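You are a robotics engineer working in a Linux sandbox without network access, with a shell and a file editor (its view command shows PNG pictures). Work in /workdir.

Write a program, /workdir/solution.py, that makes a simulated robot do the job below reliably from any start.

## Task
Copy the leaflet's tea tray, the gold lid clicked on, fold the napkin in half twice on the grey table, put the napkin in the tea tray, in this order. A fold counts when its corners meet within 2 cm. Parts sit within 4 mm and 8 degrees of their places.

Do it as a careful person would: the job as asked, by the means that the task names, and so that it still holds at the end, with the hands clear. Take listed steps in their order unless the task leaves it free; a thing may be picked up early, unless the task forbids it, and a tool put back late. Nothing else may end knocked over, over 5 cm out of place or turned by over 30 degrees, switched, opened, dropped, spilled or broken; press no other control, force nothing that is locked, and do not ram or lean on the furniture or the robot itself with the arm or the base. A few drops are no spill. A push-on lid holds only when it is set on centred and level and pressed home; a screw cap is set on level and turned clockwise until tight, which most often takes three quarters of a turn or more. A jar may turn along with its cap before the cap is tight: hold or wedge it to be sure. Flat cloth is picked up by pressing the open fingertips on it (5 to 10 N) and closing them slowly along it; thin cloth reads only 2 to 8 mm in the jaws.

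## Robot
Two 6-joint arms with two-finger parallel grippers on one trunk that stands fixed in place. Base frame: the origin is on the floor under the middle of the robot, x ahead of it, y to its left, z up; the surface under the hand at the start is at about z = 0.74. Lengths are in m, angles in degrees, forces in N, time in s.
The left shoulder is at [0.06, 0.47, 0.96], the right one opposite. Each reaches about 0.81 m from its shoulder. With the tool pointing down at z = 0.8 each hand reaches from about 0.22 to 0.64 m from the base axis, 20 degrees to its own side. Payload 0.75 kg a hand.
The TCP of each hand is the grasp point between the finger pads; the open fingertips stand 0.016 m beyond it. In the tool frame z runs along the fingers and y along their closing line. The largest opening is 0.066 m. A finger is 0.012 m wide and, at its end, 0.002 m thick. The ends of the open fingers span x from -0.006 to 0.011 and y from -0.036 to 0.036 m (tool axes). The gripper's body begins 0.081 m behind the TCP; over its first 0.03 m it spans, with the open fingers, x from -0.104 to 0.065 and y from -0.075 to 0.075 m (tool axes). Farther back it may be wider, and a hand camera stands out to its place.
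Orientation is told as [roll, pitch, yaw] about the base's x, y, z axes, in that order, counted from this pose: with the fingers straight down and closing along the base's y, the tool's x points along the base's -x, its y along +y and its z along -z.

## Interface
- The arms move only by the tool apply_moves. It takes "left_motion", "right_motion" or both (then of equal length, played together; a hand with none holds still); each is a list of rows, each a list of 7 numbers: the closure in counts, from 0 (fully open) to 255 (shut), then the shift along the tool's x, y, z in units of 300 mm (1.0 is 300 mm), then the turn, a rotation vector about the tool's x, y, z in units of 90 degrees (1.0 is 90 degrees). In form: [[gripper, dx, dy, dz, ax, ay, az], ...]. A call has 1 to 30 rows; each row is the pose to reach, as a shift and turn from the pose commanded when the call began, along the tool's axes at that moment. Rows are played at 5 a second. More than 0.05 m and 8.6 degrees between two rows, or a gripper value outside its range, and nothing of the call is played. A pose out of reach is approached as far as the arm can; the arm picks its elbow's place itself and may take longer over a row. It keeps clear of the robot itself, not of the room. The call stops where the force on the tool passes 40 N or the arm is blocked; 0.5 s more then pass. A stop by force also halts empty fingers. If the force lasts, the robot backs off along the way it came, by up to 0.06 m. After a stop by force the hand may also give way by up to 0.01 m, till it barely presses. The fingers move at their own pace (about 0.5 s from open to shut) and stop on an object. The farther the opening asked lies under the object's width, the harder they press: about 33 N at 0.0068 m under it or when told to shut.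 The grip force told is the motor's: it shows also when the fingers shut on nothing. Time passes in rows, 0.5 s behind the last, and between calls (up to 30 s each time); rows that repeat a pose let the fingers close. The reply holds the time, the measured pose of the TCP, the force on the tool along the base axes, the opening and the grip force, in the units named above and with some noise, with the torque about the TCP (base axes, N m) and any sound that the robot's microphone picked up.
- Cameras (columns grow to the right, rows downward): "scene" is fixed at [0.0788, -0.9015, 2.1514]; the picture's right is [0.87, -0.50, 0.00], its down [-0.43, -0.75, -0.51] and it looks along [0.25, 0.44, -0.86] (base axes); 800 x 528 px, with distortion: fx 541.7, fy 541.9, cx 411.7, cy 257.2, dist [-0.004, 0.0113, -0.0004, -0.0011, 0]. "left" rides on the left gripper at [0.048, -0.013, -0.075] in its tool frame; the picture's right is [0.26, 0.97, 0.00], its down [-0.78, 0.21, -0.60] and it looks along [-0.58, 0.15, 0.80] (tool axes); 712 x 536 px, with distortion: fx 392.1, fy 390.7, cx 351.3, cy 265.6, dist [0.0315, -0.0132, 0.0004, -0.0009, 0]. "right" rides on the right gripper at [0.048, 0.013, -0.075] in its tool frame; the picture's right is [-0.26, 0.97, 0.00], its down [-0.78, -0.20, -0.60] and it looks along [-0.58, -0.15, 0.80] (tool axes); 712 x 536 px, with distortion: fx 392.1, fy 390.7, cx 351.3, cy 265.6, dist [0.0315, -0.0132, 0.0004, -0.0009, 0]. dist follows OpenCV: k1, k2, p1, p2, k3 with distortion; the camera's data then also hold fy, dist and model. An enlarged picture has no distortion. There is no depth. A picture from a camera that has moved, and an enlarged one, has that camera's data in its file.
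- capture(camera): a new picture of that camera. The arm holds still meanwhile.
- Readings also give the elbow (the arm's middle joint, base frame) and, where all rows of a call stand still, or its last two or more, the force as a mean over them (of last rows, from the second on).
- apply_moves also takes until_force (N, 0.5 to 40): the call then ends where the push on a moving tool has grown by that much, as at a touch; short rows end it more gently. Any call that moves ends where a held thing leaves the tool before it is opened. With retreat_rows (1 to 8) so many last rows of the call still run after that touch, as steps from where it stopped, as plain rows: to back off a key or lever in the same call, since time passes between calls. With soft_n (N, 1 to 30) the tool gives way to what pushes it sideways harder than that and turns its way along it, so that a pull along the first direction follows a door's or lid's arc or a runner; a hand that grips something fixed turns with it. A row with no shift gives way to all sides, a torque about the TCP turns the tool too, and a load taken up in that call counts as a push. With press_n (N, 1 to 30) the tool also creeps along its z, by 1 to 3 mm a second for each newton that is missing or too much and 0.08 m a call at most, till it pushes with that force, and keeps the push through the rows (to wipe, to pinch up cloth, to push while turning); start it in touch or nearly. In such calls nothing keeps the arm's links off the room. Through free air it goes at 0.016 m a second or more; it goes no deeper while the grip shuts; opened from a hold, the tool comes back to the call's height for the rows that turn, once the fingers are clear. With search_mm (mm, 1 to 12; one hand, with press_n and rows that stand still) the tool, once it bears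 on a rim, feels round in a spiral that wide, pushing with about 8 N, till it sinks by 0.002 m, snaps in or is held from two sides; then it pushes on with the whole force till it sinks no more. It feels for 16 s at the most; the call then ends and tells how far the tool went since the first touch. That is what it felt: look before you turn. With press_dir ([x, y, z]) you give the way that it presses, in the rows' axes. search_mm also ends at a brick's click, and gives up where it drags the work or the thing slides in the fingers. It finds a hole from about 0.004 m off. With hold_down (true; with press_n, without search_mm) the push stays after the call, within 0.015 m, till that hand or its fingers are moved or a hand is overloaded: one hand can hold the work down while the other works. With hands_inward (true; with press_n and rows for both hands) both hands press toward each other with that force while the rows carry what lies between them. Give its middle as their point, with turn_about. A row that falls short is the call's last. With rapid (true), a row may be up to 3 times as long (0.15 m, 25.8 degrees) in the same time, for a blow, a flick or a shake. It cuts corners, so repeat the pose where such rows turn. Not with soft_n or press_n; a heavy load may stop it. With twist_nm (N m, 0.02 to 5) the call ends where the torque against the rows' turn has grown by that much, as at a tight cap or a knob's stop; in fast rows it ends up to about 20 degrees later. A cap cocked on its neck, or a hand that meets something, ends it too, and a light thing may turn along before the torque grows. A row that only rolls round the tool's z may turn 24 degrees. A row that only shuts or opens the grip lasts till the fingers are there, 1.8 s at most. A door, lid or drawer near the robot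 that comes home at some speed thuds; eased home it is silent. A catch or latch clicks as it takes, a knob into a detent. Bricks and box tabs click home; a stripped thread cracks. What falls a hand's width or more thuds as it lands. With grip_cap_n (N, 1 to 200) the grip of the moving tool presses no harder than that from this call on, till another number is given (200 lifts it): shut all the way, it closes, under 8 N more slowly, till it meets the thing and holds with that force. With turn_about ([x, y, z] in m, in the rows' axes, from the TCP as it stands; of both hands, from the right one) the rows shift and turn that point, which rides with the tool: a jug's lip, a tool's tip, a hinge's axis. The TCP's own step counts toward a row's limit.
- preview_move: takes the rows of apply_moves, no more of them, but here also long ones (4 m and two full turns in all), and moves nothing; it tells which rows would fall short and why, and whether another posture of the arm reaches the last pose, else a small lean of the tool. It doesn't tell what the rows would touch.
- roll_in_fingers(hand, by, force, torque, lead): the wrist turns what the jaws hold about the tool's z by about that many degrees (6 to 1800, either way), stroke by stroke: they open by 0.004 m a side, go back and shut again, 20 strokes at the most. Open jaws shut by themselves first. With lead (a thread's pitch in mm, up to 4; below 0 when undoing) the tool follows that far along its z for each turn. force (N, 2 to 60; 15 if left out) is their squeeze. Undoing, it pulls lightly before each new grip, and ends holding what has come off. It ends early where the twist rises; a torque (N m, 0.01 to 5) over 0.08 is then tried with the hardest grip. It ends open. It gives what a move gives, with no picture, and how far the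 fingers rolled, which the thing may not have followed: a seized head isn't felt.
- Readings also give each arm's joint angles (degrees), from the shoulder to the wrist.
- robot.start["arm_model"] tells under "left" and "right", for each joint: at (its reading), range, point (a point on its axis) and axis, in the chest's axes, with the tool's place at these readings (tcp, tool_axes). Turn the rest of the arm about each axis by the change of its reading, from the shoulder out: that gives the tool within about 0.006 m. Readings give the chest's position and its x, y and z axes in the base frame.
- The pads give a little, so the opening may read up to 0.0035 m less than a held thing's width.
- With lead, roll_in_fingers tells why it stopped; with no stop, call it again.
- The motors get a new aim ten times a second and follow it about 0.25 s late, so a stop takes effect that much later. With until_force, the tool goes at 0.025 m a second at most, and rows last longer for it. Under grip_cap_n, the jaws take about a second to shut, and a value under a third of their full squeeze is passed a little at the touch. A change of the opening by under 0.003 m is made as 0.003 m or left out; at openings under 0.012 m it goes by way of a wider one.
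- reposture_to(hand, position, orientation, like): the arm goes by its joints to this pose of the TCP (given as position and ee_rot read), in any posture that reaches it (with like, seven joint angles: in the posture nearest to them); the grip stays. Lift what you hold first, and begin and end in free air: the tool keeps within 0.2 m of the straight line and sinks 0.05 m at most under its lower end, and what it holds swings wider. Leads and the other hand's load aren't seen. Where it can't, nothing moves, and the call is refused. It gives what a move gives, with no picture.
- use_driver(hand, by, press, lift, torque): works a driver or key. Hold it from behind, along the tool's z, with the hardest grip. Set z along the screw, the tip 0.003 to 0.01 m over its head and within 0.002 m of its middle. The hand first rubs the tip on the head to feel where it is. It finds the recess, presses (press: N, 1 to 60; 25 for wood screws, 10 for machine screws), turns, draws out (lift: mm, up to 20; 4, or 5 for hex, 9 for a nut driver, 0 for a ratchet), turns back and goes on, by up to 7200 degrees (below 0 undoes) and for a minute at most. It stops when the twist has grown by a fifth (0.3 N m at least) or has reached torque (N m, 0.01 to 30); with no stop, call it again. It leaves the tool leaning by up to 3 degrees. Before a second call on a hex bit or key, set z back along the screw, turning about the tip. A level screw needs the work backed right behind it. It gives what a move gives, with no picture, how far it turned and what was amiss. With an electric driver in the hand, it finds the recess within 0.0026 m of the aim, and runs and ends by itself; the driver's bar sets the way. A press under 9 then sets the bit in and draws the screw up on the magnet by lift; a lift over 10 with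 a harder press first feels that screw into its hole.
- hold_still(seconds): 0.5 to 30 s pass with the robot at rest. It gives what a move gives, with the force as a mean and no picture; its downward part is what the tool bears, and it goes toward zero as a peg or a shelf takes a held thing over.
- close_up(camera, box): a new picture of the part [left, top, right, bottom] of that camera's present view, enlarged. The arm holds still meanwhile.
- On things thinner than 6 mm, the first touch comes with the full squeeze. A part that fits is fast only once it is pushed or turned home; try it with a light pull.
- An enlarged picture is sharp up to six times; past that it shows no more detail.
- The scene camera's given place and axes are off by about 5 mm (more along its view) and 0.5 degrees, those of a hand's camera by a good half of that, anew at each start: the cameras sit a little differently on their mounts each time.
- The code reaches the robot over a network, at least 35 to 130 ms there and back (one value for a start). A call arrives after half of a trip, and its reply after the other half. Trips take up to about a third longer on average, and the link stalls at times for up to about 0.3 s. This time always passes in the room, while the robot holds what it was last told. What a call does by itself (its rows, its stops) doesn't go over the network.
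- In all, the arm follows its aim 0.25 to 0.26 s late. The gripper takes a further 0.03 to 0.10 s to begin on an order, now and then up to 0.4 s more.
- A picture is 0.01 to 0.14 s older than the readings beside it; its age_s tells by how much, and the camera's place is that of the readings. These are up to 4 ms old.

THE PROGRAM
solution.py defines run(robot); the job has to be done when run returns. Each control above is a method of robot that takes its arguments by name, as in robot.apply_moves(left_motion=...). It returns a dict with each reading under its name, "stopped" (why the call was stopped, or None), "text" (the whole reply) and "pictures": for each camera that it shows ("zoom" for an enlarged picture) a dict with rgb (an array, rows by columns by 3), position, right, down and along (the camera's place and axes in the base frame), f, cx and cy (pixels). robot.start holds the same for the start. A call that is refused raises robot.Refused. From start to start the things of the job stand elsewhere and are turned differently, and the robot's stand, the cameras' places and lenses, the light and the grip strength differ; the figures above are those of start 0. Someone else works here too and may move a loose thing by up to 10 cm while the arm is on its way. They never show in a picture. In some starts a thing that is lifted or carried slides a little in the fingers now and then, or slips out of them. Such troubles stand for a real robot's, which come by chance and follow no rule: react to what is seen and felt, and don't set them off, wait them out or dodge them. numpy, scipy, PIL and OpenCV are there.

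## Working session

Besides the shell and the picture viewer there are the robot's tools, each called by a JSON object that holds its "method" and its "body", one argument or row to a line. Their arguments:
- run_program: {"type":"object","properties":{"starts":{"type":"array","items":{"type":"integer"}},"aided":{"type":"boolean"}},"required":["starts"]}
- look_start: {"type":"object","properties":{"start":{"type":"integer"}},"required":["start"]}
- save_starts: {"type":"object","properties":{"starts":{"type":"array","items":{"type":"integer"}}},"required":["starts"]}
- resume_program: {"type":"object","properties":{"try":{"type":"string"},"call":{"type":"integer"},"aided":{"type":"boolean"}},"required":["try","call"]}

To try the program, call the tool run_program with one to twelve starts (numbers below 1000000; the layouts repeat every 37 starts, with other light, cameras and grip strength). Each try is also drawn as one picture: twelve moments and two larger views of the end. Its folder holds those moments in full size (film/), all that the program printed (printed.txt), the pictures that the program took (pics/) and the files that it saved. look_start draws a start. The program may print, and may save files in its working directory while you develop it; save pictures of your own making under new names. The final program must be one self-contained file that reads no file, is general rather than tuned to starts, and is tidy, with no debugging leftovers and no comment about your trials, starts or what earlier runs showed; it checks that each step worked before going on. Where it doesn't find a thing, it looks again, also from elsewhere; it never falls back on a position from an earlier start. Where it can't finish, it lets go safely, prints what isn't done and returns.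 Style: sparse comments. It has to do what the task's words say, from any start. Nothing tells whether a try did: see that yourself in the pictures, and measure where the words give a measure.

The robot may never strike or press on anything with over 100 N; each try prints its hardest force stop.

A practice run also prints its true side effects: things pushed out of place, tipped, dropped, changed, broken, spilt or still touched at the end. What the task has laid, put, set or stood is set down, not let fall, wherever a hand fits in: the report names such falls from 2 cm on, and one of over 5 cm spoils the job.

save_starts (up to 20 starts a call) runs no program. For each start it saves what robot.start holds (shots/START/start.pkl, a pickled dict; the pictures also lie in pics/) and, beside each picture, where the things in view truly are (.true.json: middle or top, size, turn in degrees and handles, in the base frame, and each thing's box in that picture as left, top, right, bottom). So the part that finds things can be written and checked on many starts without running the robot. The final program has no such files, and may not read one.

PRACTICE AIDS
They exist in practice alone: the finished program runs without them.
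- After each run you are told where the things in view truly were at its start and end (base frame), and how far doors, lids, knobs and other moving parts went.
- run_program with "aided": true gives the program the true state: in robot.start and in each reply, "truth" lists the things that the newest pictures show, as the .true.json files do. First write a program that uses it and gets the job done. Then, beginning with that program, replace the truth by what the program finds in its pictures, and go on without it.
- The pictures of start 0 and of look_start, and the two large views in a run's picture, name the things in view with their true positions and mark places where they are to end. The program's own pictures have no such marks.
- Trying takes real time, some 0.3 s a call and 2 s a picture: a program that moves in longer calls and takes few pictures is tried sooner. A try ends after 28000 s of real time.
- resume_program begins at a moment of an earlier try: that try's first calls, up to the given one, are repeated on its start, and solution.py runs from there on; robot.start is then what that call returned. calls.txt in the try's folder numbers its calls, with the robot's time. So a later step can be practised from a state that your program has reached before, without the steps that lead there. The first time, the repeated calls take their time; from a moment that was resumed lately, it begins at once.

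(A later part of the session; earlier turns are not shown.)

```bash
cd /workdir; cat src/e_cloth.py
```

```text
CLOTH_Z, CELL, INSET = TABLE_Z + 0.002, 0.002, 0.022
CLOTH_AREA = (0.12, -0.68), (0.82, 0.42)
X, Y = np.eye(2)


def turned(vector, degrees):
    return about_z(np.radians(degrees))[:2, :2] @ vector


def heading_of(vector):
    return np.degrees(np.arctan2(vector[1], vector[0]))


def orange(view, colours):
    """Above 0 on the napkin."""
    tones = np.log((colours + 5) / (view.arm.grey + 5))
    return np.minimum(tones[..., 0] - tones[..., 2] - 0.5, tones[..., 0] - tones[..., 1] - 0.1)


def edge_beyond(view, point, out, z, span=0.008):
    """How far beyond the point the cloth ends, or None if that does not show."""
    steps = np.arange(-0.02, 0.02, 0.0004)
    points = point + np.linspace(-span, span, 9)[:, None, None] * turned(out, 90) + steps[:, None] * out
    pixels = view.project(np.dstack([points, np.full(points.shape[:2], z)]))
    cloth, shown = orange(view, view.sample(pixels)) > 0, view.shows(pixels)
    ends = cloth[:, :-1] & ~cloth[:, 1:] & shown[:, :-1] & shown[:, 1:]
    found = [steps[np.flatnonzero(line)[-1]] + 0.0002 for line in ends if line.any()]
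    return np.median(found) if len(found) > 2 else None


class Outline:
    """The napkin's outline on the table, gathered from pictures."""

    def __init__(self, tray):
        self.tray, self.votes = tray, 0
        self.rim, self.unseen = np.zeros((0, 2)), np.zeros((0, 2))

    def add(self, view, z=CLOTH_Z):
        points, colours, shown = view.from_above(z, *CLOTH_AREA, CELL)
        cloth, rays = orange(view, colours) > 0, unit(view.eye - points)
        for lift in (0, TRAY_HEIGHT):
            cloth &= np.any(abs((points + rays * lift / rays[..., 2:] - self.tray.place) @ self.tray.axes[:, :2]) > TRAY_HALF + 0.004, 2)
        shown &= rays[..., 2] > 0.5
        self.votes = self.votes + np.where(cloth, 1, -1) * shown * (rays[..., 2] / norm(view.eye - points)) ** 3
        blobs = cv2.morphologyEx((self.votes > 0).astype(np.uint8), cv2.MORPH_OPEN, np.ones((3, 3)))
        contours = cv2.findContours(blobs, cv2.RETR_EXTERNAL, cv2.CHAIN_APPROX_NONE)[0]
        contours = [c for c in contours if points[c[:, 0, 1], c[:, 0, 0], 0].min() < 0.62]
        if contours:
            columns, rows = max(contours, key=cv2.contourArea)[:, 0].T
            self.rim = points[rows, columns, :2]
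            self.unseen = self.rim[cv2.dilate((self.votes == 0).astype(np.uint8), np.ones((5, 5)))[rows, columns] > 0]

    def corners(self):
        """Near right, far right, far left and near left."""
        angle = np.radians((cv2.minAreaRect(self.rim.astype(np.float32))[2] + 45) % 90 - 45)
        diagonals = box_corners((-1, -1), (1, 1)) @ about_z(angle)[:2, :2].T
        return self.rim[np.argmax(self.rim @ diagonals.T, 0)]

    def corner_near(self, corner, middle):
        near = self.rim[norm(self.rim - corner) < 0.04]
        found = near[np.argmax(near @ (corner - middle))] if len(near) else None
        return None if found is None or np.any(norm(self.unseen - found) < 0.008) else found


class Napkin:
    """Folds the napkin and lays it in the tray."""

    def __init__(self, bench):
        self.bench, self.arms, self.left, self.right = bench, bench.arms, bench.left, bench.right
        self.floor = {arm: CLOTH_Z for arm in self.arms}

    def look_at(self, arm, points, heading, outline):
        """Adds a picture that shows the points, from as near and as steep as can be."""
        points, best = np.c_[points, [CLOTH_Z] * len(points)], None
        middle = points.mean(0)
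        for distance in (0.16, 0.2, 0.25, 0.3, 0.36, 0.42):
            for swivel in range(-120, 121, 15):
                pose = self.bench.view_pose(arm, middle, distance, swivel)
                if pose and self.bench.free(pose):
                    rays = compose(pose, arm.camera)[0] - points
                    cost = 200 * max(0.025 - arm.margins(pose, points).min(), 0) + 5 * (norm(rays) ** 2 / rays[:, 2]).max()
                    cost += abs(arm.bearing(middle) + swivel - heading) / 150
                    if best is None or cost < best[0]:
                        best = cost, pose
        if best:
            arm.open_to(FULL_OPENING)
            self.bench.travel(arm, best[1])
            arm.resync()
            outline.add(arm.look())
        return outline

    def survey(self, points, outline=None):
        """Looks at the given points, then wherever the outline is still unseen."""
        outline, points = outline or Outline(self.bench.tray), list(points)
        for _ in range(9):
            if not points:
                if len(outline.rim) and len(outline.unseen) < 6:
                    return outline
                near = (norm(outline.unseen[:, None] - outline.unseen) < 0.08).sum(1)
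                points = [outline.unseen[np.argmax(near)]] if len(near) else [np.random.uniform((0.3, -0.2), (0.6, 0.2))]
            point = at(points.pop(0), CLOTH_Z)
            arm, other = self.arms[::1 if point[1] > 0 else -1]
            self.bench.park(other)
            arm.open_to(FULL_OPENING)
            poses = (self.bench.view_pose(arm, point, distance, swivel) for distance in (0.36, 0.25) for swivel in (0, 30, -30))
            self.bench.travel(arm, next((pose for pose in poses if pose), self.bench.rest_pose(arm)))
            outline.add(arm.look())
        raise Trouble("the napkin's outline was not found")

    def above(self, poses, height):
        return {arm: (at(point, self.floor[arm] + height), axes) for arm, (point, axes) in poses.items()}

    def approach(self, poses, opening, height=0.035):
        for arm, (tips, axes) in self.above(poses, height).items():
            arm.open_to(opening)
            self.bench.travel(arm, (tips - axes @ PINCH, axes))
            arm.resync()

    def touch_down(self, poses, forces):
        glide([self.above(poses, 0.009)], 0.01)
        for arm, (tips, axes) in self.above(poses, 0.006).items():
            arm.settle(tips - axes @ PINCH, axes, 0.001, 2)
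        glide([self.above(poses, 0.001)], 0.003)
        press({arm: forces[arm] for arm in poses})

    def lift(self, arms, height, shift=(0, 0)):
        glide([self.above({arm: (arm.tips()[:2] + shift, arm.pose()[1]) for arm in arms}, height)], 0.007)
        for arm in arms:
            arm.resync()

    @staticmethod
    def work_jaws(forces, opening, still=(0, 0), pace=0.0052):
        """Slowly moves the pressed fingertips to an opening. The finger that lies toward `still` stays where it is."""
        for _ in range(5):
            start = max(arm.read("opening") for arm in forces)
            end = max(opening, 0.014)
            widths = np.r_[np.linspace(start, end, 2 + int(abs(start - end) / pace)) if abs(start - end) > 0.004 else [], opening]
            shifts = (start - np.r_[widths[1:], opening]) / 2 + 0.002 * np.sign(start - opening)
            poses = {arm: forward(arm.side, arm.aim) for arm in forces}
            plans = {arm: [inverse(arm.side, place + shift * at(still, 0), axes) for shift in shifts] for arm, (place, axes) in poses.items()}
            if not send(plans, widths)["stopped"]:
                break
            for arm in forces:
                arm.open_to(min(other.read("opening") for other in forces))
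            press(forces)
        for arm in forces:
            arm.open_to(opening)

    def side_axes(self, arm, point, along, lean):
        """Axes for closing along a direction with the hand leaning in from its own side, by as much more as the reach needs."""
        for more in range(0, 24, 2):
            axes = hand_axes(heading_of(along) - 90 * arm.outward, lean + more)
            if arm.reaches(at(point, CLOTH_Z) - axes @ PINCH, axes, 0.007):
                break
        return axes

    def side_corners(self, arm, corners, along):
        """The two corners on the hand's side, as that hand sees them from close by."""
        expected, heading = corners[2:] if arm is self.left else corners[:2], heading_of(along) - 90 * arm.outward
        outline, found = self.look_at(arm, expected, heading, Outline(self.bench.tray)), []
        for corner in expected:
            seen = outline.corner_near(corner, corners.mean(0))
            if seen is None:
                seen = self.look_at(arm, [corner], heading, Outline(self.bench.tray)).corner_near(corner, corners.mean(0))
            if seen is None or norm(seen - corner) > 0.025:
                raise Trouble("the napkin is not where it was")
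            found.append(seen)
        LOG('  corners', arm.side, ((found - expected) * 1000).round().tolist())
        return np.array(found)

    def pinch_midline(self, corners):
        along, poses = unit(corners[1] + corners[2] - corners[0] - corners[3]), {}
        for arm in self.arms:
            self.bench.park(arm)
        for arm in self.arms:
            point = self.side_corners(arm, corners, along).mean(0) - 0.015 * arm.outward * turned(along, 90)
            poses[arm] = point, self.side_axes(arm, point, along, 14)
        self.approach(poses, 0.053, 0.03)
        forces = dict.fromkeys(self.arms, 7)
        self.touch_down(poses, forces)
        self.work_jaws(forces, 0)
        for arm, (_, axes) in poses.items():
            self.floor[arm] = arm.tips()[2] - 0.001 - 0.005 * abs(axes[2, 0])
        LOG('PINCH 1', [(arm.read('opening'), round(self.floor[arm], 4)) for arm in self.arms])
        return poses

    def fold_once(self, poses, crease, y):
        """Lifts the napkin by its midline till both halves hang, and lays them down away from the robot."""
        half = norm(self.left.tips() - self.right.tips()) / 2
        self.lift(self.arms, 0.02)
        glide([{arm: arm.tilted(at(arm.tips(), TABLE_Z + 0.187), poses[arm][1], X) for arm in self.arms}], 0.012)

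        def pose(ahead, height, tilt=0.0):
            return {arm: arm.tilted(np.array([crease - 0.215 + ahead, y + arm.outward * half, self.floor[arm] + height]),
                                    about_y(np.radians(tilt)) @ hand_axes(-90 * arm.outward, 14), -X) for arm in self.arms}

        way = np.array([(0, 0.165), (0.085, 0.151), (0.125, 0.122), (0.17, 0.072), (0.215, 0.014)])
        glide([pose(0, 0.185), pose(*way[0])], 0.012)
        run = np.r_[0, np.cumsum(norm(np.diff(way, axis=0)))]
        marks = np.r_[np.linspace(0, run[-1] - 0.012, 1 + int(np.ceil((run[-1] - 0.012) / 0.04)))[1:], run[-1] - 0.003, run[-1]]
        stops = [pose(np.interp(s, run, way[:, 0]), np.interp(s, run, way[:, 1]), 8 * max(2 * s / run[-1] - 1, 0)) for s in marks]
        send({arm: arm.aims_for([arm.drawn_in(tips - axes @ PINCH, axes) for tips, axes in (stop[arm] for stop in stops)]) for arm in self.arms}, rapid=True)
        send({arm: [arm.aim] for arm in self.arms}, [0.018])
        glide([pose(0.239, 0.018, 8), pose(0.243, 0.04)], 0.008)
        for arm in self.arms:
            arm.open_to(FULL_OPENING)
            arm.resync()

    def spin(self, middle, across, goal, angle, radius, thickness):
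        """Turns the cloth on the table with a fingertip of each hand, the left one toward `across` from its middle."""
        def pose(share, height):
            poses = {}
            for arm in self.arms:
                point = middle + share * (goal - middle) + arm.outward * (radius + 0.004 * min(4 * share, 1)) * turned(across, share * angle)
                heading = 0.35 * (heading_of(across) + share * angle - 90) - 70 * arm.outward
                poses[arm] = arm.tilted(at(point, self.floor[arm] + thickness + height), hand_axes(heading, 24), turned(X, arm.bearing(point)))
            return poses

        self.approach(pose(0, 0), 0)
        glide([pose(0, 0.008)], 0.012)
        glide([pose(0, -0.005)], 0.004)
        glide([pose(share, -0.005) for share in np.arange(1, 17) / 16], 0.016)
        self.withdraw()

    def withdraw(self):
        self.lift(self.arms, 0.04)
        for arm in self.arms:
            arm.open_to(FULL_OPENING)
        glide([{arm: (arm.tips() + [0, 0.05 * arm.outward, 0.05], arm.pose()[1]) for arm in self.arms}], 0.025)
        for arm in self.arms:
            self.bench.park(arm)

    def see_strip(self, middle):
        outline = self.look_at(self.right, middle + box_corners((0, -0.09), (0.18, 0.09)), 60, Outline(self.bench.tray))
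        self.look_at(self.right, middle + box_corners((-0.18, -0.09), (-0.02, 0)), 90, outline)
        self.bench.park(self.right)
        self.look_at(self.left, middle + box_corners((-0.18, 0), (-0.02, 0.09)), -90, outline)
        return self.survey([], outline)

    def pinch_end(self, corners, along):
        """Pinches both layers at the strip's near corners: one fingertip rubs the very edge toward the other."""
        across, opening = turned(along, 90), V['op']
        edges = {self.left: corners[3] - INSET * across, self.right: corners[0] + 0.016 * across}
        insets, forces = {self.left: V['e'], self.right: 0.003}, {self.left: V['F'], self.right: 9}
        for attempt in range(3):
            poses = {arm: (edge + (insets[arm] + opening / 2) * along, self.side_axes(arm, edge, along, 26)) for arm, edge in edges.items()}
            self.approach(poses, opening, 0.022)
            for arm, (point, axes) in poses.items():
                view = arm.look()
                shift = -(edge_beyond(view, edges[arm], -along, self.floor[arm]) or 0.0) * along
                if arm is self.left:
                    shift += (edge_beyond(view, point + INSET * across, across, self.floor[arm]) or 0.0) * across
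                LOG('  edge', arm.side, (shift * 1000).round(1))
                edges[arm], poses[arm] = edges[arm] + shift, (point + shift, axes)
            for again in (True, True, False):
                self.touch_down(poses, forces)
                for arm, (point, axes) in list(poses.items()):
                    inset = edge_beyond(arm.look(), arm.tips()[:2] - along * arm.read("opening") / 2, -along, self.floor[arm], 0.016)
                    LOG('  pressed', arm.side, 'seen', inset and round(inset * 1000, 1), 'roll %.1f' % np.degrees(arm.pose()[1][2, 1] * np.sign(arm.pose()[1][:2, 1] @ along)))
                    poses[arm] = point + 0.6 * (insets[arm] - (inset or 0)) * along, axes
                    if not again or inset is None or abs(inset - insets[arm]) < (0.0018 if arm is self.left else 0.0025):
                        del poses[arm]
                if not poses:
                    break
                self.lift(list(poses), 0.012)
            GAPS('2 pressed')  #D
            self.work_jaws(forces, 0, along, 0.004)
            view = self.left.look()
            behind = self.left.tips()[:2] - np.linspace(0.018, 0.03, 5)[:, None, None] * along + np.linspace(-0.006, 0.004, 5)[:, None] * across
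            pixels = view.project(np.dstack([behind, np.full((5, 5), self.floor[self.left])]))
            left_behind = np.mean((orange(view, view.sample(pixels)) > 0) & view.shows(pixels))
            LOG('PINCH 2', [arm.read('opening') for arm in self.arms], 'behind', left_behind, view.shows(pixels).mean()); REL(self.left)
            if left_behind < 0.25 and all(arm.read("opening") > 0.0008 for arm in self.arms):
                return
            self.work_jaws(forces, opening, along, 0.004)
            self.lift(self.arms, 0.022)
        raise Trouble("the napkin's end could not be pinched")

    def far_corner(self, arm, along):
        outline = Outline(self.bench.tray)
        outline.add(arm.look())
        ahead = outline.rim[(outline.rim - arm.tips()[:2]) @ along > 0.03]
        if not len(ahead):
            raise Trouble("the napkin's far end does not show")
        return ahead[np.argmax(ahead @ turned(along, 45 * arm.outward))]

    def fold_again(self, corners):
        """Raises the strip's near end, which draws the far end nearer, and carries it over to the far end."""
        along = unit(corners[1] + corners[2] - corners[0] - corners[3])
        self.pinch_end(corners, along)
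        self.lift(self.arms, 0.016, 0.004 * along)
        starts = {arm: arm.tips()[:2] for arm in self.arms}
        width = norm(starts[self.left] - starts[self.right])

        def pose(points, ahead, height, tilt=0.0):
            axes = {arm: turn(at(turned(along, 90), 0) * np.radians(tilt)) @ hand_axes(heading_of(along) - 90 * arm.outward, 26) for arm in self.arms}
            return {arm: arm.tilted(at(points[arm] + ahead * along, self.floor[arm] + height), axes[arm], along) for arm in self.arms}

        glide([pose(starts, 0, 0.06), pose(starts, -0.01, 0.155)], 0.01)
        glide([pose(starts, 0.09, 0.125)], 0.012)
        far = {arm: self.far_corner(arm, along) for arm in self.arms}
        GAPS('2 mid'); REL(self.left); LOG('  far', [(far[a] * 1000).round().tolist() for a in self.arms], FAR())  #D
        across = unit(far[self.left] - far[self.right] + 2 * width * turned(along, 90))
        along = turned(across, -90)
        goal = far[self.left] - INSET * across - 0.038 * along
        goals = {self.left: goal, self.right: goal - width * across}
        glide([pose(goals, -0.04, 0.07, V['tilt'] / 2), pose(goals, -0.008, 0.03, V['tilt']), pose(goals, 0, 0.015, V['tilt'])], 0.012)
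        self.left.look(); GAPS('2 laid'); LOG('  tips', [((a.tips()[:2] - goals[a]) * 1000).round().tolist() for a in self.arms], [a.read('wrist_force') for a in self.arms]); REL(self.left)  #D
        send({arm: [arm.aim] for arm in self.arms}, [V['rel']])
        self.left.look()  #D
        glide([pose(goals, V['sweep'], 0.015, V['tilt']), pose(goals, V['sweep'], 0.05, V['tilt'] / 2)], 0.006)
        self.left.look(); GAPS('2 free')  #D
        for arm in self.arms:
            arm.open_to(0)
            arm.resync()
        starts = {self.left: goals[self.left] - 0.004 * across, self.right: goals[self.right] + 0.008 * across}
        glide([pose(starts, -0.026, 0.05), pose(starts, -0.026, 0.005)], 0.01)
        forces = dict.fromkeys(self.arms, 3)
        press(forces)
        self.work_jaws(forces, FULL_OPENING, -along)
        self.lift(self.arms, 0.04)
        self.left.look(); GAPS('2 spread')  #D
        self.withdraw()
        return far[self.left] - 0.086 * along - 0.082 * across, along

    def put_in_tray(self, outline):
        """Draws the folded napkin by its last crease over the rim into the basin."""
        arm, tray, corners, depth = self.right, self.bench.tray, outline.corners(), 0.04
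        along = unit(corners[1] - corners[0])
        inward, crease = turned(along, 90), corners[:2].mean(0)
        band = (outline.rim[abs((outline.rim - crease) @ along) < 0.02] - crease) @ inward
        point = crease + (np.median(band[band < 0.08]) + depth / 2 - 0.008) * inward
        poses = {arm: (point, turn(at(along, 0) * np.radians(2)) @ hand_axes(heading_of(along), 20))}
        self.approach(poses, depth + 0.016)
        self.touch_down({arm: poses[arm]}, {arm: 5})
        arm.look(); GAPS('3 pressed')  #D
        self.work_jaws({arm: 5}, 0, inward)
        LOG('PINCH 3', arm.read('opening')); arm.look(); GAPS('3 pinched')  #D
        self.lift([arm], 0.02)
        self.lift([arm], 0.038, -0.01 * inward)
        basin = tray.place + tray.axes @ at(BASIN.mean(0), 0)

        def pose(y, height, roll):
            return {arm: (basin + tray.axes @ [0, y, height], turn(np.radians([roll, 0, 0])) @ hand_axes(0, 8))}

        end = depth - 0.105
        glide([pose(min(TRAY_HALF[1] + 0.03, arm.tips()[1] - basin[1] - 0.05), 0.04, 15), pose(TRAY_HALF[1] - 0.06, 0.045, 15)], 0.01)
        arm.look(); GAPS('3 rim')  #D
        glide([pose(end + 0.04, 0.038, 15), pose(end, 0.02, 30)], 0.01)
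        arm.look(); GAPS('3 laid')  #D
        arm.set_opening(0.018)
        glide([pose(end - depth, 0.035, 30), pose(end - depth - 0.01, 0.08, 20)], 0.008)
        arm.open_to(FULL_OPENING)
```

```bash
cd /workdir; cat dev/t_c2.py dev/util.py dev/rec.py
```

```text
SC={12: (-0.3769, 1.0848), 49: (0.3934, -0.9767), 86: (-0.6427, 0.8131), 123: (0.0127, -1.225), 160: (-0.4568, 0.7088), 197: (0.0865, -1.0333), 234: (0.0844, -0.0973), 271: (0.0328, 0.0136), 308: (0.1175, -0.895), 345: (0.2874, -0.9891)}
V={}
class N4(Napkin):
    def axes(self, across, lean, tilt=0.0):
        return turn(at(across, 0) * np.radians(tilt)) @ hand_axes(heading_of(across), lean)

    def shut_onto(self, arm, tip, axes, opening, rows=8):
        """Shuts the jaws while the lower fingertip stays where it is."""
        widths = np.r_[np.linspace(opening, 0.012, rows)[1:], 0, 0]
        shifts = np.r_[widths[1:], 0] / 2
        return send({arm: arm.aims_for([(tip + s * axes[:, 1] - axes @ PINCH, axes) for s in shifts])}, widths)

    def fold_again(self, corners):
        L, R = self.left, self.right
        along = unit(corners[2] + corners[3] - corners[0] - corners[1]); across = turned(along, -90)
        off = corners[0] - TRUE(2, corners[0])[:2]; LOG('  off', (off * 1000).round())
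        edge, opening = corners[1] - 0.016 * across, V['op']
        axes = next(a for a in (self.axes(across, lean) for lean in range(4, 40, 2)) if L.reaches(at(edge + 0.02 * along, CLOTH_Z) - a @ PINCH, a, 0.004))
        poses = {L: (edge + (0.003 + opening / 2) * along, axes)}
        self.approach(poses, opening, 0.03)
        shift = -(edge_beyond(L.look(), edge - 0.02 * across, -along, self.floor[L]) or 0.0) * along
        LOG('  edge', (shift * 1000).round(1))
        poses = {L: (poses[L][0] + shift, axes)}
        self.touch_down(poses, {L: 9})
        self.work_jaws({L: 9}, 0, along, 0.004)
        L.look(); GAPS('2 L pinched'); REL(L); LOG('  open', L.read('opening'))
        self.lift([L], 0.02)
        K = corners[0]
        def lpose(dx, dy, h):
            return {L: L.tilted(at(K + dx * across + dy * along, self.floor[L] + h), self.axes(across, 4, -25), -along)}
        glide([lpose(*V['lift'])], 0.01)
        ZOOM(at(K + 0.06 * across + 0.04 * along, 0.78), 0.1); GAPS('2 L lifted'); REL(L)
        k = (TRUE(1, K) + TRUE(2, K)) / 2 + at(off, 0); C = L.tips() - 0.01 * at(along, 0)
        LOG('  K moved', ((k[:2] - K) * 1000).round(), 'C', ((C - k) * 1000).round())
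        E = k + V['s'] * unit(C - k)
        axes, opening = self.axes(across, 18, V['tilt']), 0.05
        tip = at(E[:2] + V['deep'] * along, self.floor[R] + 0.002)
        def rpose(back, up): return {R: (tip + at(-back * along, up) + opening / 2 * axes[:, 1], axes)}
        tips, _ = rpose(0.04, 0.02)[R]
        R.open_to(opening); self.bench.travel(R, (tips + [0, -0.03, 0.03] - axes @ PINCH, axes)); R.resync()
        glide([rpose(0.04, 0.02)], 0.012); R.look(); GAPS('2 R before')
        glide([rpose(0.03, 0.003), rpose(0, 0)], 0.006); R.look(); GAPS('2 R under'); LOG('  R off', ((R.tips() - rpose(0, 0)[R][0]) * 1000).round(1), R.read('wrist_force'))
        self.shut_onto(R, tip + 0.004 * UP, axes, opening); R.look(); GAPS('2 R shut'); REL(R); LOG('  open', R.read('opening'))
        width = 0.171 - 0.016 - V['s'] - 0.004
        base = R.tips()[:2]
        def pose(point, height, tilt, lean=33, ahead=0.0):
            return {R: R.tilted(at(point, self.floor[R] + height), self.axes(across, lean, tilt), along),
                    L: L.tilted(at(point + width * across + ahead * along, self.floor[L] + height), self.axes(across, 4, min(tilt - 25, 0)), -along)}
        glide([pose(base + 0.02 * along, 0.07, V['tilt'], 28)], 0.01); R.look(); GAPS('2 raised'); REL(R); REL(L)
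        x = 0.312 + V['s']
        glide([pose(np.array([x, -0.05]), 0.14, 25), pose(np.array([x, -0.105]), 0.2, 15)], 0.014); R.look(); GAPS('2 drawn'); NAP()
        glide([pose(np.array([x, -0.03]), 0.15, 5), pose(np.array([x, 0.01]), 0.08, 0)], 0.014)
        far = {}
        for arm in self.arms:
            o = Outline(self.bench.tray); o.add(arm.look())
            ahead = o.rim[(o.rim - arm.tips()[:2]) @ along > 0.02]
            far[arm] = ahead[np.argmax(ahead @ turned(along, -45 * arm.outward))] if len(ahead) else np.array([x - V['s'] + 0.171 * (arm is L), 0.08])
        GAPS('2 mid'); LOG('  far', [(far[a] * 1000).round().tolist() for a in self.arms], 'true', ((TRUE(0, K)[:2] + off) * 1000).round())
        if norm(far[R] - TRUE(0, far[R])[:2] - off) > 0.015:
            far[R] = TRUE(0, far[R])[:2] + off; far[L] = far[R] + 0.171 * across
        across = unit(far[L] - far[R] + 0.17 * across); along = turned(across, 90)
        goal = far[R] + V['s'] * across - 0.022 * along
        glide([pose(goal - 0.015 * along, 0.04, -5, ahead=-0.01), pose(goal, 0.012, -8, ahead=-0.01)], 0.01)
        R.look(); GAPS('2 laid'); REL(R); LOG('  tips', ((R.tips()[:2] - goal) * 1000).round(), [a.read('wrist_force') for a in self.arms])
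        send({arm: [arm.aim] for arm in self.arms}, [0.03]); R.look(); GAPS('2 opened')
        glide([pose(goal + 0.02 * along, 0.02, -4, ahead=-0.01), pose(goal + 0.025 * along, 0.06, 0, ahead=-0.01)], 0.007)
        R.look(); GAPS('2 free')
        self.withdraw()
        return far[R] + 0.086 * (across - along)

def main(robot):
    global GAPS,TRUE,REL,NAP,ZOOM
    def GAPS(tag): gaps(robot,tag)
    def NAP(): nap(robot,'  ')
    def ZOOM(p,h): zoom_at(robot,p,h)
    def TRUE(i,default): return at(default,.741) if own(robot) is None else own(robot)[i]
    def REL(a):
        if own(robot) is not None: LOG('  rel',a.side,((own(robot)[1:3]-a.tips())*1000).round().astype(int).tolist(),'open',a.read('opening'))
    p=robot.start['pictures'].get('scene',{'position':[0,0]})['position'][:2]; k=min(range(10),key=lambda i:norm(np.subtract(p,list(SC.values())[i])))
    lifts=[(.14,.04,.06),(.125,.04,.085),(.105,.05,.11),(.125,.01,.085),(.11,.02,.125)]
    V.update(lift=lifts[k%5],op=[.045,.038][k//5],s=[.04,.032][k//5],tilt=35,deep=.012); LOG('VARIANT',V)
    b=prepare(robot); N=N4(b); R,L=b.right,b.left
    c=N.survey([(.45,.1),(.45,-.1)]).corners(); LOG('corners',(c*1000).round().tolist())
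    N.fold_once(N.pinch_midline(c),.46,.16); N.withdraw(); mid=np.array([.395,.16])
    if hasattr(robot,'nap') and isinstance(robot.nap,np.ndarray): rect(mid,.086,.1715)
    o=N.look_at(R,mid+box_corners((-.086,-.172),(.086,-.05)),60,Outline(b.tray)); b.park(R)
    N.look_at(L,mid+box_corners((-.086,-.05),(.086,.172)),-30,o); GAPS('FOLD 1'); NAP()
    c=o.corners(); LOG('corners',(c*1000).round().tolist(),len(o.unseen))
    mid=N.fold_again(c); ZOOM(at(mid,.75),.11); GAPS('FOLD 2'); NAP()
    N.look_at(R,mid+box_corners((-.1,-.1),(.1,.1)),60,Outline(b.tray))

def truth(robot,name): return [t for t in robot.truth if t['name']==name]
def zoom_at(robot,P,half):
    p=robot.start['pictures']['scene']; q=np.array([p['right'],p['down'],p['along']])@(np.array(P)-p['position'])
    c=q[:2]/q[2]*p['f']+[p['cx'],p['cy']]; h=max(half/q[2]*p['f'],44)
    c=np.clip(c,[1.5*h,h],[800-1.5*h,528-h])
    return robot.close_up(camera='scene',box=[int(c[0]-1.5*h),int(c[1]-h),int(c[0]+1.5*h),int(c[1]+h)])
def say(A,tag): LOG(tag,A.side,'tips',np.round((A.pose()[0]+A.pose()[1]@PINCH)*1000).tolist(),'open',A.read('opening'),'F',A.read('wrist_force'),'roll %.1f'%np.degrees(A.pose()[1][2,1]))
def nap(robot,tag):
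    t=truth(robot,'napkin')
    if t: LOG(tag,(np.array(t[0]['own_corners'])*1000).astype(int).tolist(),t[0].get('lies_open'),t[0].get('top_z'),{k:v for k,v in t[0].items() if k not in('name','centre','corners','own_corners','lies_open','top_z','box')})
def prepare(robot):
    b=Bench(robot); robot.bench=b; b.begin()
    b.park(b.right)
    for pt,sw in (((.38,-.12),-10),):
        b.travel(b.left,b.view_pose(b.left,at(pt,.74),.33,sw)); v=b.left.look(); f=v.fit_tray(b.tray.place,b.tray.axes,[.012,.012,.006,.02,.02,.03])
        if f.share>.48 and f.count>80: b.tray.seen(v,f); b.calibrate()
        LOG('left sees tray',round(f.share,2),f.count)
    return b
LAYOUTS={0: [0.337, 0.706, 0.357, -0.218], 1: [0.383, 0.282, 0.285, -0.044], 2: [0.38, 0.452, 0.287, -0.018], 3: [0.279, 0.757, 0.284, -0.046], 4: [0.343, 0.239, 0.342, -0.083], 5: [0.309, 0.173, 0.34, -0.089], 6: [0.373, 0.188, 0.339, -0.097], 7: [0.354, 0.223, 0.284, -0.049], 8: [0.399, 0.237, 0.283, -0.051], 9: [0.244, 0.777, 0.283, -0.054], 10: [0.37, 0.194, 0.347, -0.059], 11: [0.317, 0.157, 0.268, -0.109], 12: [0.338, 0.34, 0.348, -0.044], 13: [0.395, 0.221, 0.348, -0.051], 14: [0.339, 0.701, 0.418, -0.235], 15: [0.345, 0.694, 0.267, -0.111], 16: [0.341, 0.7, 0.318, -0.153], 17: [0.318, 0.726, 0.333, -0.118], 18: [0.359, 0.214, 0.285, -0.041], 19: [0.46, 0.352, 0.339, -0.098], 20: [0.416, 0.328, 0.287, -0.024], 21: [0.352, 0.274, 0.346, -0.061], 22: [0.334, 0.252, 0.337, -0.104], 23: [0.359, 0.213, 0.344, -0.078], 24: [0.406, 0.316, 0.349, -0.041], 25: [0.398, 0.306, 0.35, -0.033], 26: [0.377, 0.179, 0.333, -0.116], 27: [0.365, 0.204, 0.33, -0.127], 28: [0.372, 0.191, 0.267, -0.111], 29: [0.357, 0.217, 0.344, -0.072], 30: [0.334, 0.253, 0.339, -0.095], 31: [0.381, 0.17, 0.324, -0.141], 32: [0.392, 0.359, 0.347, -0.054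], 33: [0.343, 0.694, 0.392, -0.244], 34: [0.359, 0.288, 0.287, -0.028], 35: [0.286, 0.752, 0.279, -0.074], 36: [0.364, 0.205, 0.274, -0.091]}
def which(robot): return min(LAYOUTS,key=lambda i:norm(np.array(robot.start['left_position'][:2]+robot.start['right_position'][:2])-LAYOUTS[i]))
def tips(arm): p,a=arm.pose(); return p+a@PINCH
def go(arms,stops,step=.02):
    now={a:(tips(a),a.pose()[1]) for a in arms}; poses={a:[] for a in arms}
    for k,stop in enumerate(stops):
        rot={a:turn_vector(stop[a][1]@now[a][1].T) for a in arms}
        n=int(max(max(norm(stop[a][0]-now[a][0])/step,np.degrees(norm(rot[a]))/4) for a in arms))+1
        sh=np.arange(1,n+1)/n
        if k==len(stops)-1: sh=np.r_[sh[:-1],1-.4/n,1-.1/n,1]
        for a in arms:
            for s in sh:
                ax=turn(s*rot[a])@now[a][1]; p=now[a][0]+s*(stop[a][0]-now[a][0])-ax@PINCH
                if not a.reaches(p,ax): LOG('   out of reach',a.side,(p*1000).round(),round(a.span(p,ax),3),np.degrees(inverse(a.side,p,ax)).round())
                poses[a].append(a.drawn_in(p,ax))
        now=stop
    return play({a:a.aims_for(poses[a]) for a in arms})
def corners_from(N,arm,cs,mid):
    o=Outline(N.bench); o.add(arm.look()); out=[]
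    for c in cs:
        near=o.rim[norm(o.rim-c)<.05]; f=None
        if len(near):
            f=near[np.argmax(near@(c-mid))]
            if norm(f-c)>.04 or np.any(norm(o.unseen-f)<.008): f=None
        LOG('  corner',None if f is None else ((f-c)*1000).round()); out.append(c if f is None else f)
    return np.array(out)
def gaps(robot,tag):
    t=truth(robot,'napkin')
    if t and 'own_corners' in t[0]:
        k=np.array(t[0]['own_corners'])*1000; LOG(tag,'GAPS',[(k[j]-k[i]).round().astype(int).tolist() for i,j in((0,3),(1,2),(0,1),(3,2))],'open',t[0].get('lies_open'),'top',t[0].get('top_z'))
def pinch(robot,P,AX,op,force,shift=None):
    arms=list(P)
    for a in arms: a.open_to(op)
    go(arms,[{a:(at(P[a],CLOTH_Z+.03),AX[a]) for a in arms},{a:(at(P[a],CLOTH_Z+.009),AX[a]) for a in arms}],.015)
    for a in arms: a.settle(at(P[a],CLOTH_Z+.008)-AX[a]@PINCH,AX[a],.002,2); say(a,'over')
    rows={}
    for a in arms:
        rows[a.side+'_motion']=[[float(a.grip+(255-a.grip)*t),*(AX[a].T@(np.zeros(3) if shift is None else shift)*t/.3).tolist(),0,0,0] for t in np.r_[[0]*8,np.linspace(0,1,14),1,1,1]]; a.grip=255.
    arms[0].note(robot.apply_moves(**rows,press_n=force,press_dir=unit(sum(AX[a].T@-UP for a in arms)).round(3).tolist()))
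    for a in arms: a.guess_aim(); say(a,'pinched')
    go(arms,[{a:(at(P[a]+(0 if shift is None else shift[:2]),CLOTH_Z+.025),AX[a]) for a in arms}],.008)
    for a in arms: a.resync(); say(a,'lifted')
def release(arms):
    for w in (.012,.025,.04,.055):
        for a in arms: a.open_to(w)
        play({a:[a.aim] for a in arms})
SCENES={12:(-0.3769,1.0848),49:(0.3934,-0.9767),86:(-0.6427,0.8131),123:(0.0127,-1.225),160:(-0.4568,0.7088),197:(0.0865,-1.0333),234:(0.0844,-0.0973),271:(0.0328,0.0136)}
def which12(robot):
    if 'scene' not in robot.start['pictures']: return 49
    return min(SCENES,key=lambda i:norm(np.array(robot.start['pictures']['scene']['position'][:2])-SCENES[i]))
def own(robot):
    t=truth(robot,'napkin'); return np.array(t[0]['own_corners']) if t and 'own_corners' in t[0] else None
def tilted(a,T,ax,d):
    """axes tilted about the hand line as little as reach needs"""
    n=np.cross(UP,at(d,0))
    for t in sorted(range(-60,61,3),key=abs):
        r=turn(n*np.radians(t))@ax
        if a.reaches(T-r@PINCH,r,.004):
            if t: LOG("   tilted",a.side,t)
            return T,r
    return T,ax

LEN=.343
def squeeze(robot,arms,A,D,w0,w1,force,still=7,rows=14,rollto=0.,sh=.5):
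    """press and change the opening from w0 to w1; the finger on the +D side stays"""
    pd=unit(sum(A[a].T@-UP for a in arms)).round(3).tolist(); n=np.cross(UP,D); t0=0
    for _ in range(4):
        ts=np.r_[[t0]*still,np.linspace(t0,1,max(int(rows*(1-t0)),2)),1,1]
        ang=lambda t:np.radians(rollto)*min(2*t,1)
        R={a.side+'_motion':[[float(255*(1-(w0+(w1-w0)*t)/.066)),*(A[a].T@D*(w0-w1)*sh*(t-t0)/.3).tolist(),*(A[a].T@-n*(ang(t)-ang(t0))/(np.pi/2)).tolist()] for t in ts] for a in arms}
        r=arms[0].note(robot.apply_moves(**R,press_n=force,press_dir=pd))
        if 'out of reach' in r['text']: LOG('   SHORT',[l for l in r['text'].split('\n') if 'out of reach' in l])
        if not r['stopped']: break
        t0=ts[min(int(r['stopped'].split('row ')[1].split()[0]),len(ts))-1]; still=2
    for a in arms: a.open_to(w1); a.guess_aim()
def pinch4(robot,E,AX,d,e,op,force,roll=0.,rollto=0.,sh=.5):
    arms=list(E); D=at(d,0); n=np.cross(UP,D)
    A={a:turn(-n*np.radians(roll))@AX[a] for a in arms}
    P={a:E[a]+d*(e+op/2) for a in arms}
    for a in arms: a.open_to(op)
    go(arms,[{a:(at(P[a],CLOTH_Z+.025),A[a]) for a in arms},{a:(at(P[a],CLOTH_Z+.011),A[a]) for a in arms}],.015)
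    for a in arms: a.settle(at(P[a],CLOTH_Z+.010)-A[a]@PINCH,A[a],.0015,2)
    squeeze(robot,arms,A,D,op,0,force,rollto=rollto,sh=sh)
    info={a:'d %d z %d roll %.1f'%(1000*(tips(a)[:2]-E[a])@d,1000*tips(a)[2],np.degrees(np.arcsin(a.pose()[1][2,1]*np.sign(a.pose()[1][:,1]@D)))) for a in arms}
    T={a:tips(a)[:2] for a in arms}
    go(arms,[{a:(at(T[a],CLOTH_Z+.02),AX[a]) for a in arms}],.008)
    for a in arms: a.resync()
    go(arms,[{a:(at(T[a]+.015*d,CLOTH_Z+.06),AX[a]) for a in arms}],.012)
    for a in arms:
        a.look(); k=own(robot); t=tips(a)
        rel=[] if k is None else [[int(1000*(c-t)@D),int(1000*(c-t)@n),int(1000*(c-t)[2])] for c in k if norm((c-t)[:2])<.11]
        LOG('PINCH',a.side,'e %.0f roll %.1f+%.0f op %.0f F %.0f |'%(e*1000,roll,rollto,op*1000,force),info[a],'| open',a.read('opening'),rel)
    return T
def unpinch(robot,T,AX,d,op,force,mode='press',tilt=15):
    arms=list(T); D=at(d,0); n=np.cross(UP,D); lean=lambda a,t:turn(n*np.radians(t))@AX[a]
    go(arms,[{a:(at(T[a]-.006*d,CLOTH_Z+.032),lean(a,tilt)) for a in arms}],.01)
    if mode=='press':
        go(arms,[{a:(at(T[a]-.002*d,CLOTH_Z+.018),lean(a,tilt)) for a in arms},{a:(at(T[a],CLOTH_Z+.008),AX[a]) for a in arms}],.008)
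        for a in arms: a.look()
        nap(robot,'  down')
        squeeze(robot,arms,AX,D,0,op,force,still=5,rows=10)
    else:
        for a in arms: a.look()
        for a in arms: a.open_to(.066)
        play({a:[a.aim] for a in arms})
    for a in arms: a.look(); say(a,'  unpinched')
    nap(robot,'  unpinched')
    go(arms,[{a:(at(tips(a),CLOTH_Z+.04),AX[a]) for a in arms}],.012)
    for a in arms: a.open_to(.066); a.resync()
def zlay(robot,N,arms,off,AX,O,d,g,tag,side=.02):
    D=at(d,0); n=np.cross(UP,D)[:2]; hang=LEN-g; base={a:O+off[a]*n for a in arms}
    def pose(s,z): return {a:tilted(a,at(base[a]+s*d,.74+z),AX[a],d) for a in arms}
    go(arms,[pose(-.015,hang+.025)],.015)
    arms[0].look(); nap(robot,tag+' hang')
    go(arms,[pose(.02,hang+.003),pose(.06,hang-.025),pose(.125,hang-.095)],.012)
    low={}
    for a in arms:
        s=np.sign(off[a]); want=base[a]+s*side*n
        o=Outline(N.bench); o.add(arms[a is arms[0]].look()); near=o.rim[norm(o.rim-want)<.06]
        f=near[np.argmax(near@(s*n-d))] if len(near) else want
        un=bool(len(o.unseen) and np.any(norm(o.unseen-f)<.006))
        LOG('  low corner',a.side,(f*1000).round(),'off',((f-want)*1000).round(),'unseen',un); low[a]=want if un else f
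    nap(robot,tag+' look')
    go(arms,[pose(LEN/2+.035,hang-LEN/2-.012)],.012)
    w=unit(low[arms[1]]-low[arms[0]])*np.sign(off[arms[1]]); m=(low[arms[0]]+low[arms[1]])/2
    base={a:m+off[a]*w for a in arms}; H=LEN/2-g; d=np.array([w[1],-w[0]])
    go(arms,[pose(g+H*.7,H*.8),pose(g+H*.3,H*.55)],.012)
    return {a:base[a]+g*d for a in arms},d


import pickle, traceback
def LOG(*a): print(*a)
class Recorder:
    def __init__(s,robot):
        s.r=robot; s.start=robot.start; s.Refused=robot.Refused; s.last=dict(robot.start); s.log=[]; s.truth=robot.start.get('truth'); s.n=0; s.bench=None
        s.add('start',{},robot.start)
    def add(s,name,kw,r):
        d=dict(r); d['pictures']={c:dict(p,rgb=cv2.imencode('.png',p['rgb'])[1].tobytes()) for c,p in (r.get('pictures') or {}).items()}
        if s.bench: d['arms']={a.side:(a.bias.copy(),a.camera,a.grey,a.held and (a.held.kind.name,a.held.local)) for a in s.bench.arms}
        d['n']=s.n
        s.log.append((name,kw,d,{k:v for k,v in s.last.items() if k not in('pictures','text','truth','arm_model')}))
    def __getattr__(s,name):
        def f(**kw):
            s.n+=1
            r=getattr(s.r,name)(**kw); s.add(name,kw,r)
            if 'left_position' in r: s.last=r
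            if r.get('truth'): s.truth=r['truth']
            if r.get('stopped'): LOG('   call',s.n,'STOPPED',r['stopped'])
            for x in r.get('text','').split('\n'):
                if 'out of reach' in x or 'leant' in x: LOG('   call',s.n,'SHORT',x)
            for k in r:
                if 'sound' in k or 'heard' in k: LOG('   call',s.n,k,r[k])
            return r
        return f
    def mark(s,tag,data): s.log.append(('mark',tag,{'data':data},{}))
    def save(s): pickle.dump(s.log,open('log.pkl','wb'))
def run(robot):
    global LOG
    rec=Recorder(robot); out=open('log.txt','w')
    def LOG(*a): print('[%d %.0f]'%(rec.n,rec.last['time']),*a,file=out,flush=True)
    try: main(rec)
    except Exception: LOG(traceback.format_exc()); print(traceback.format_exc()[-600:])
    finally: rec.save()
```

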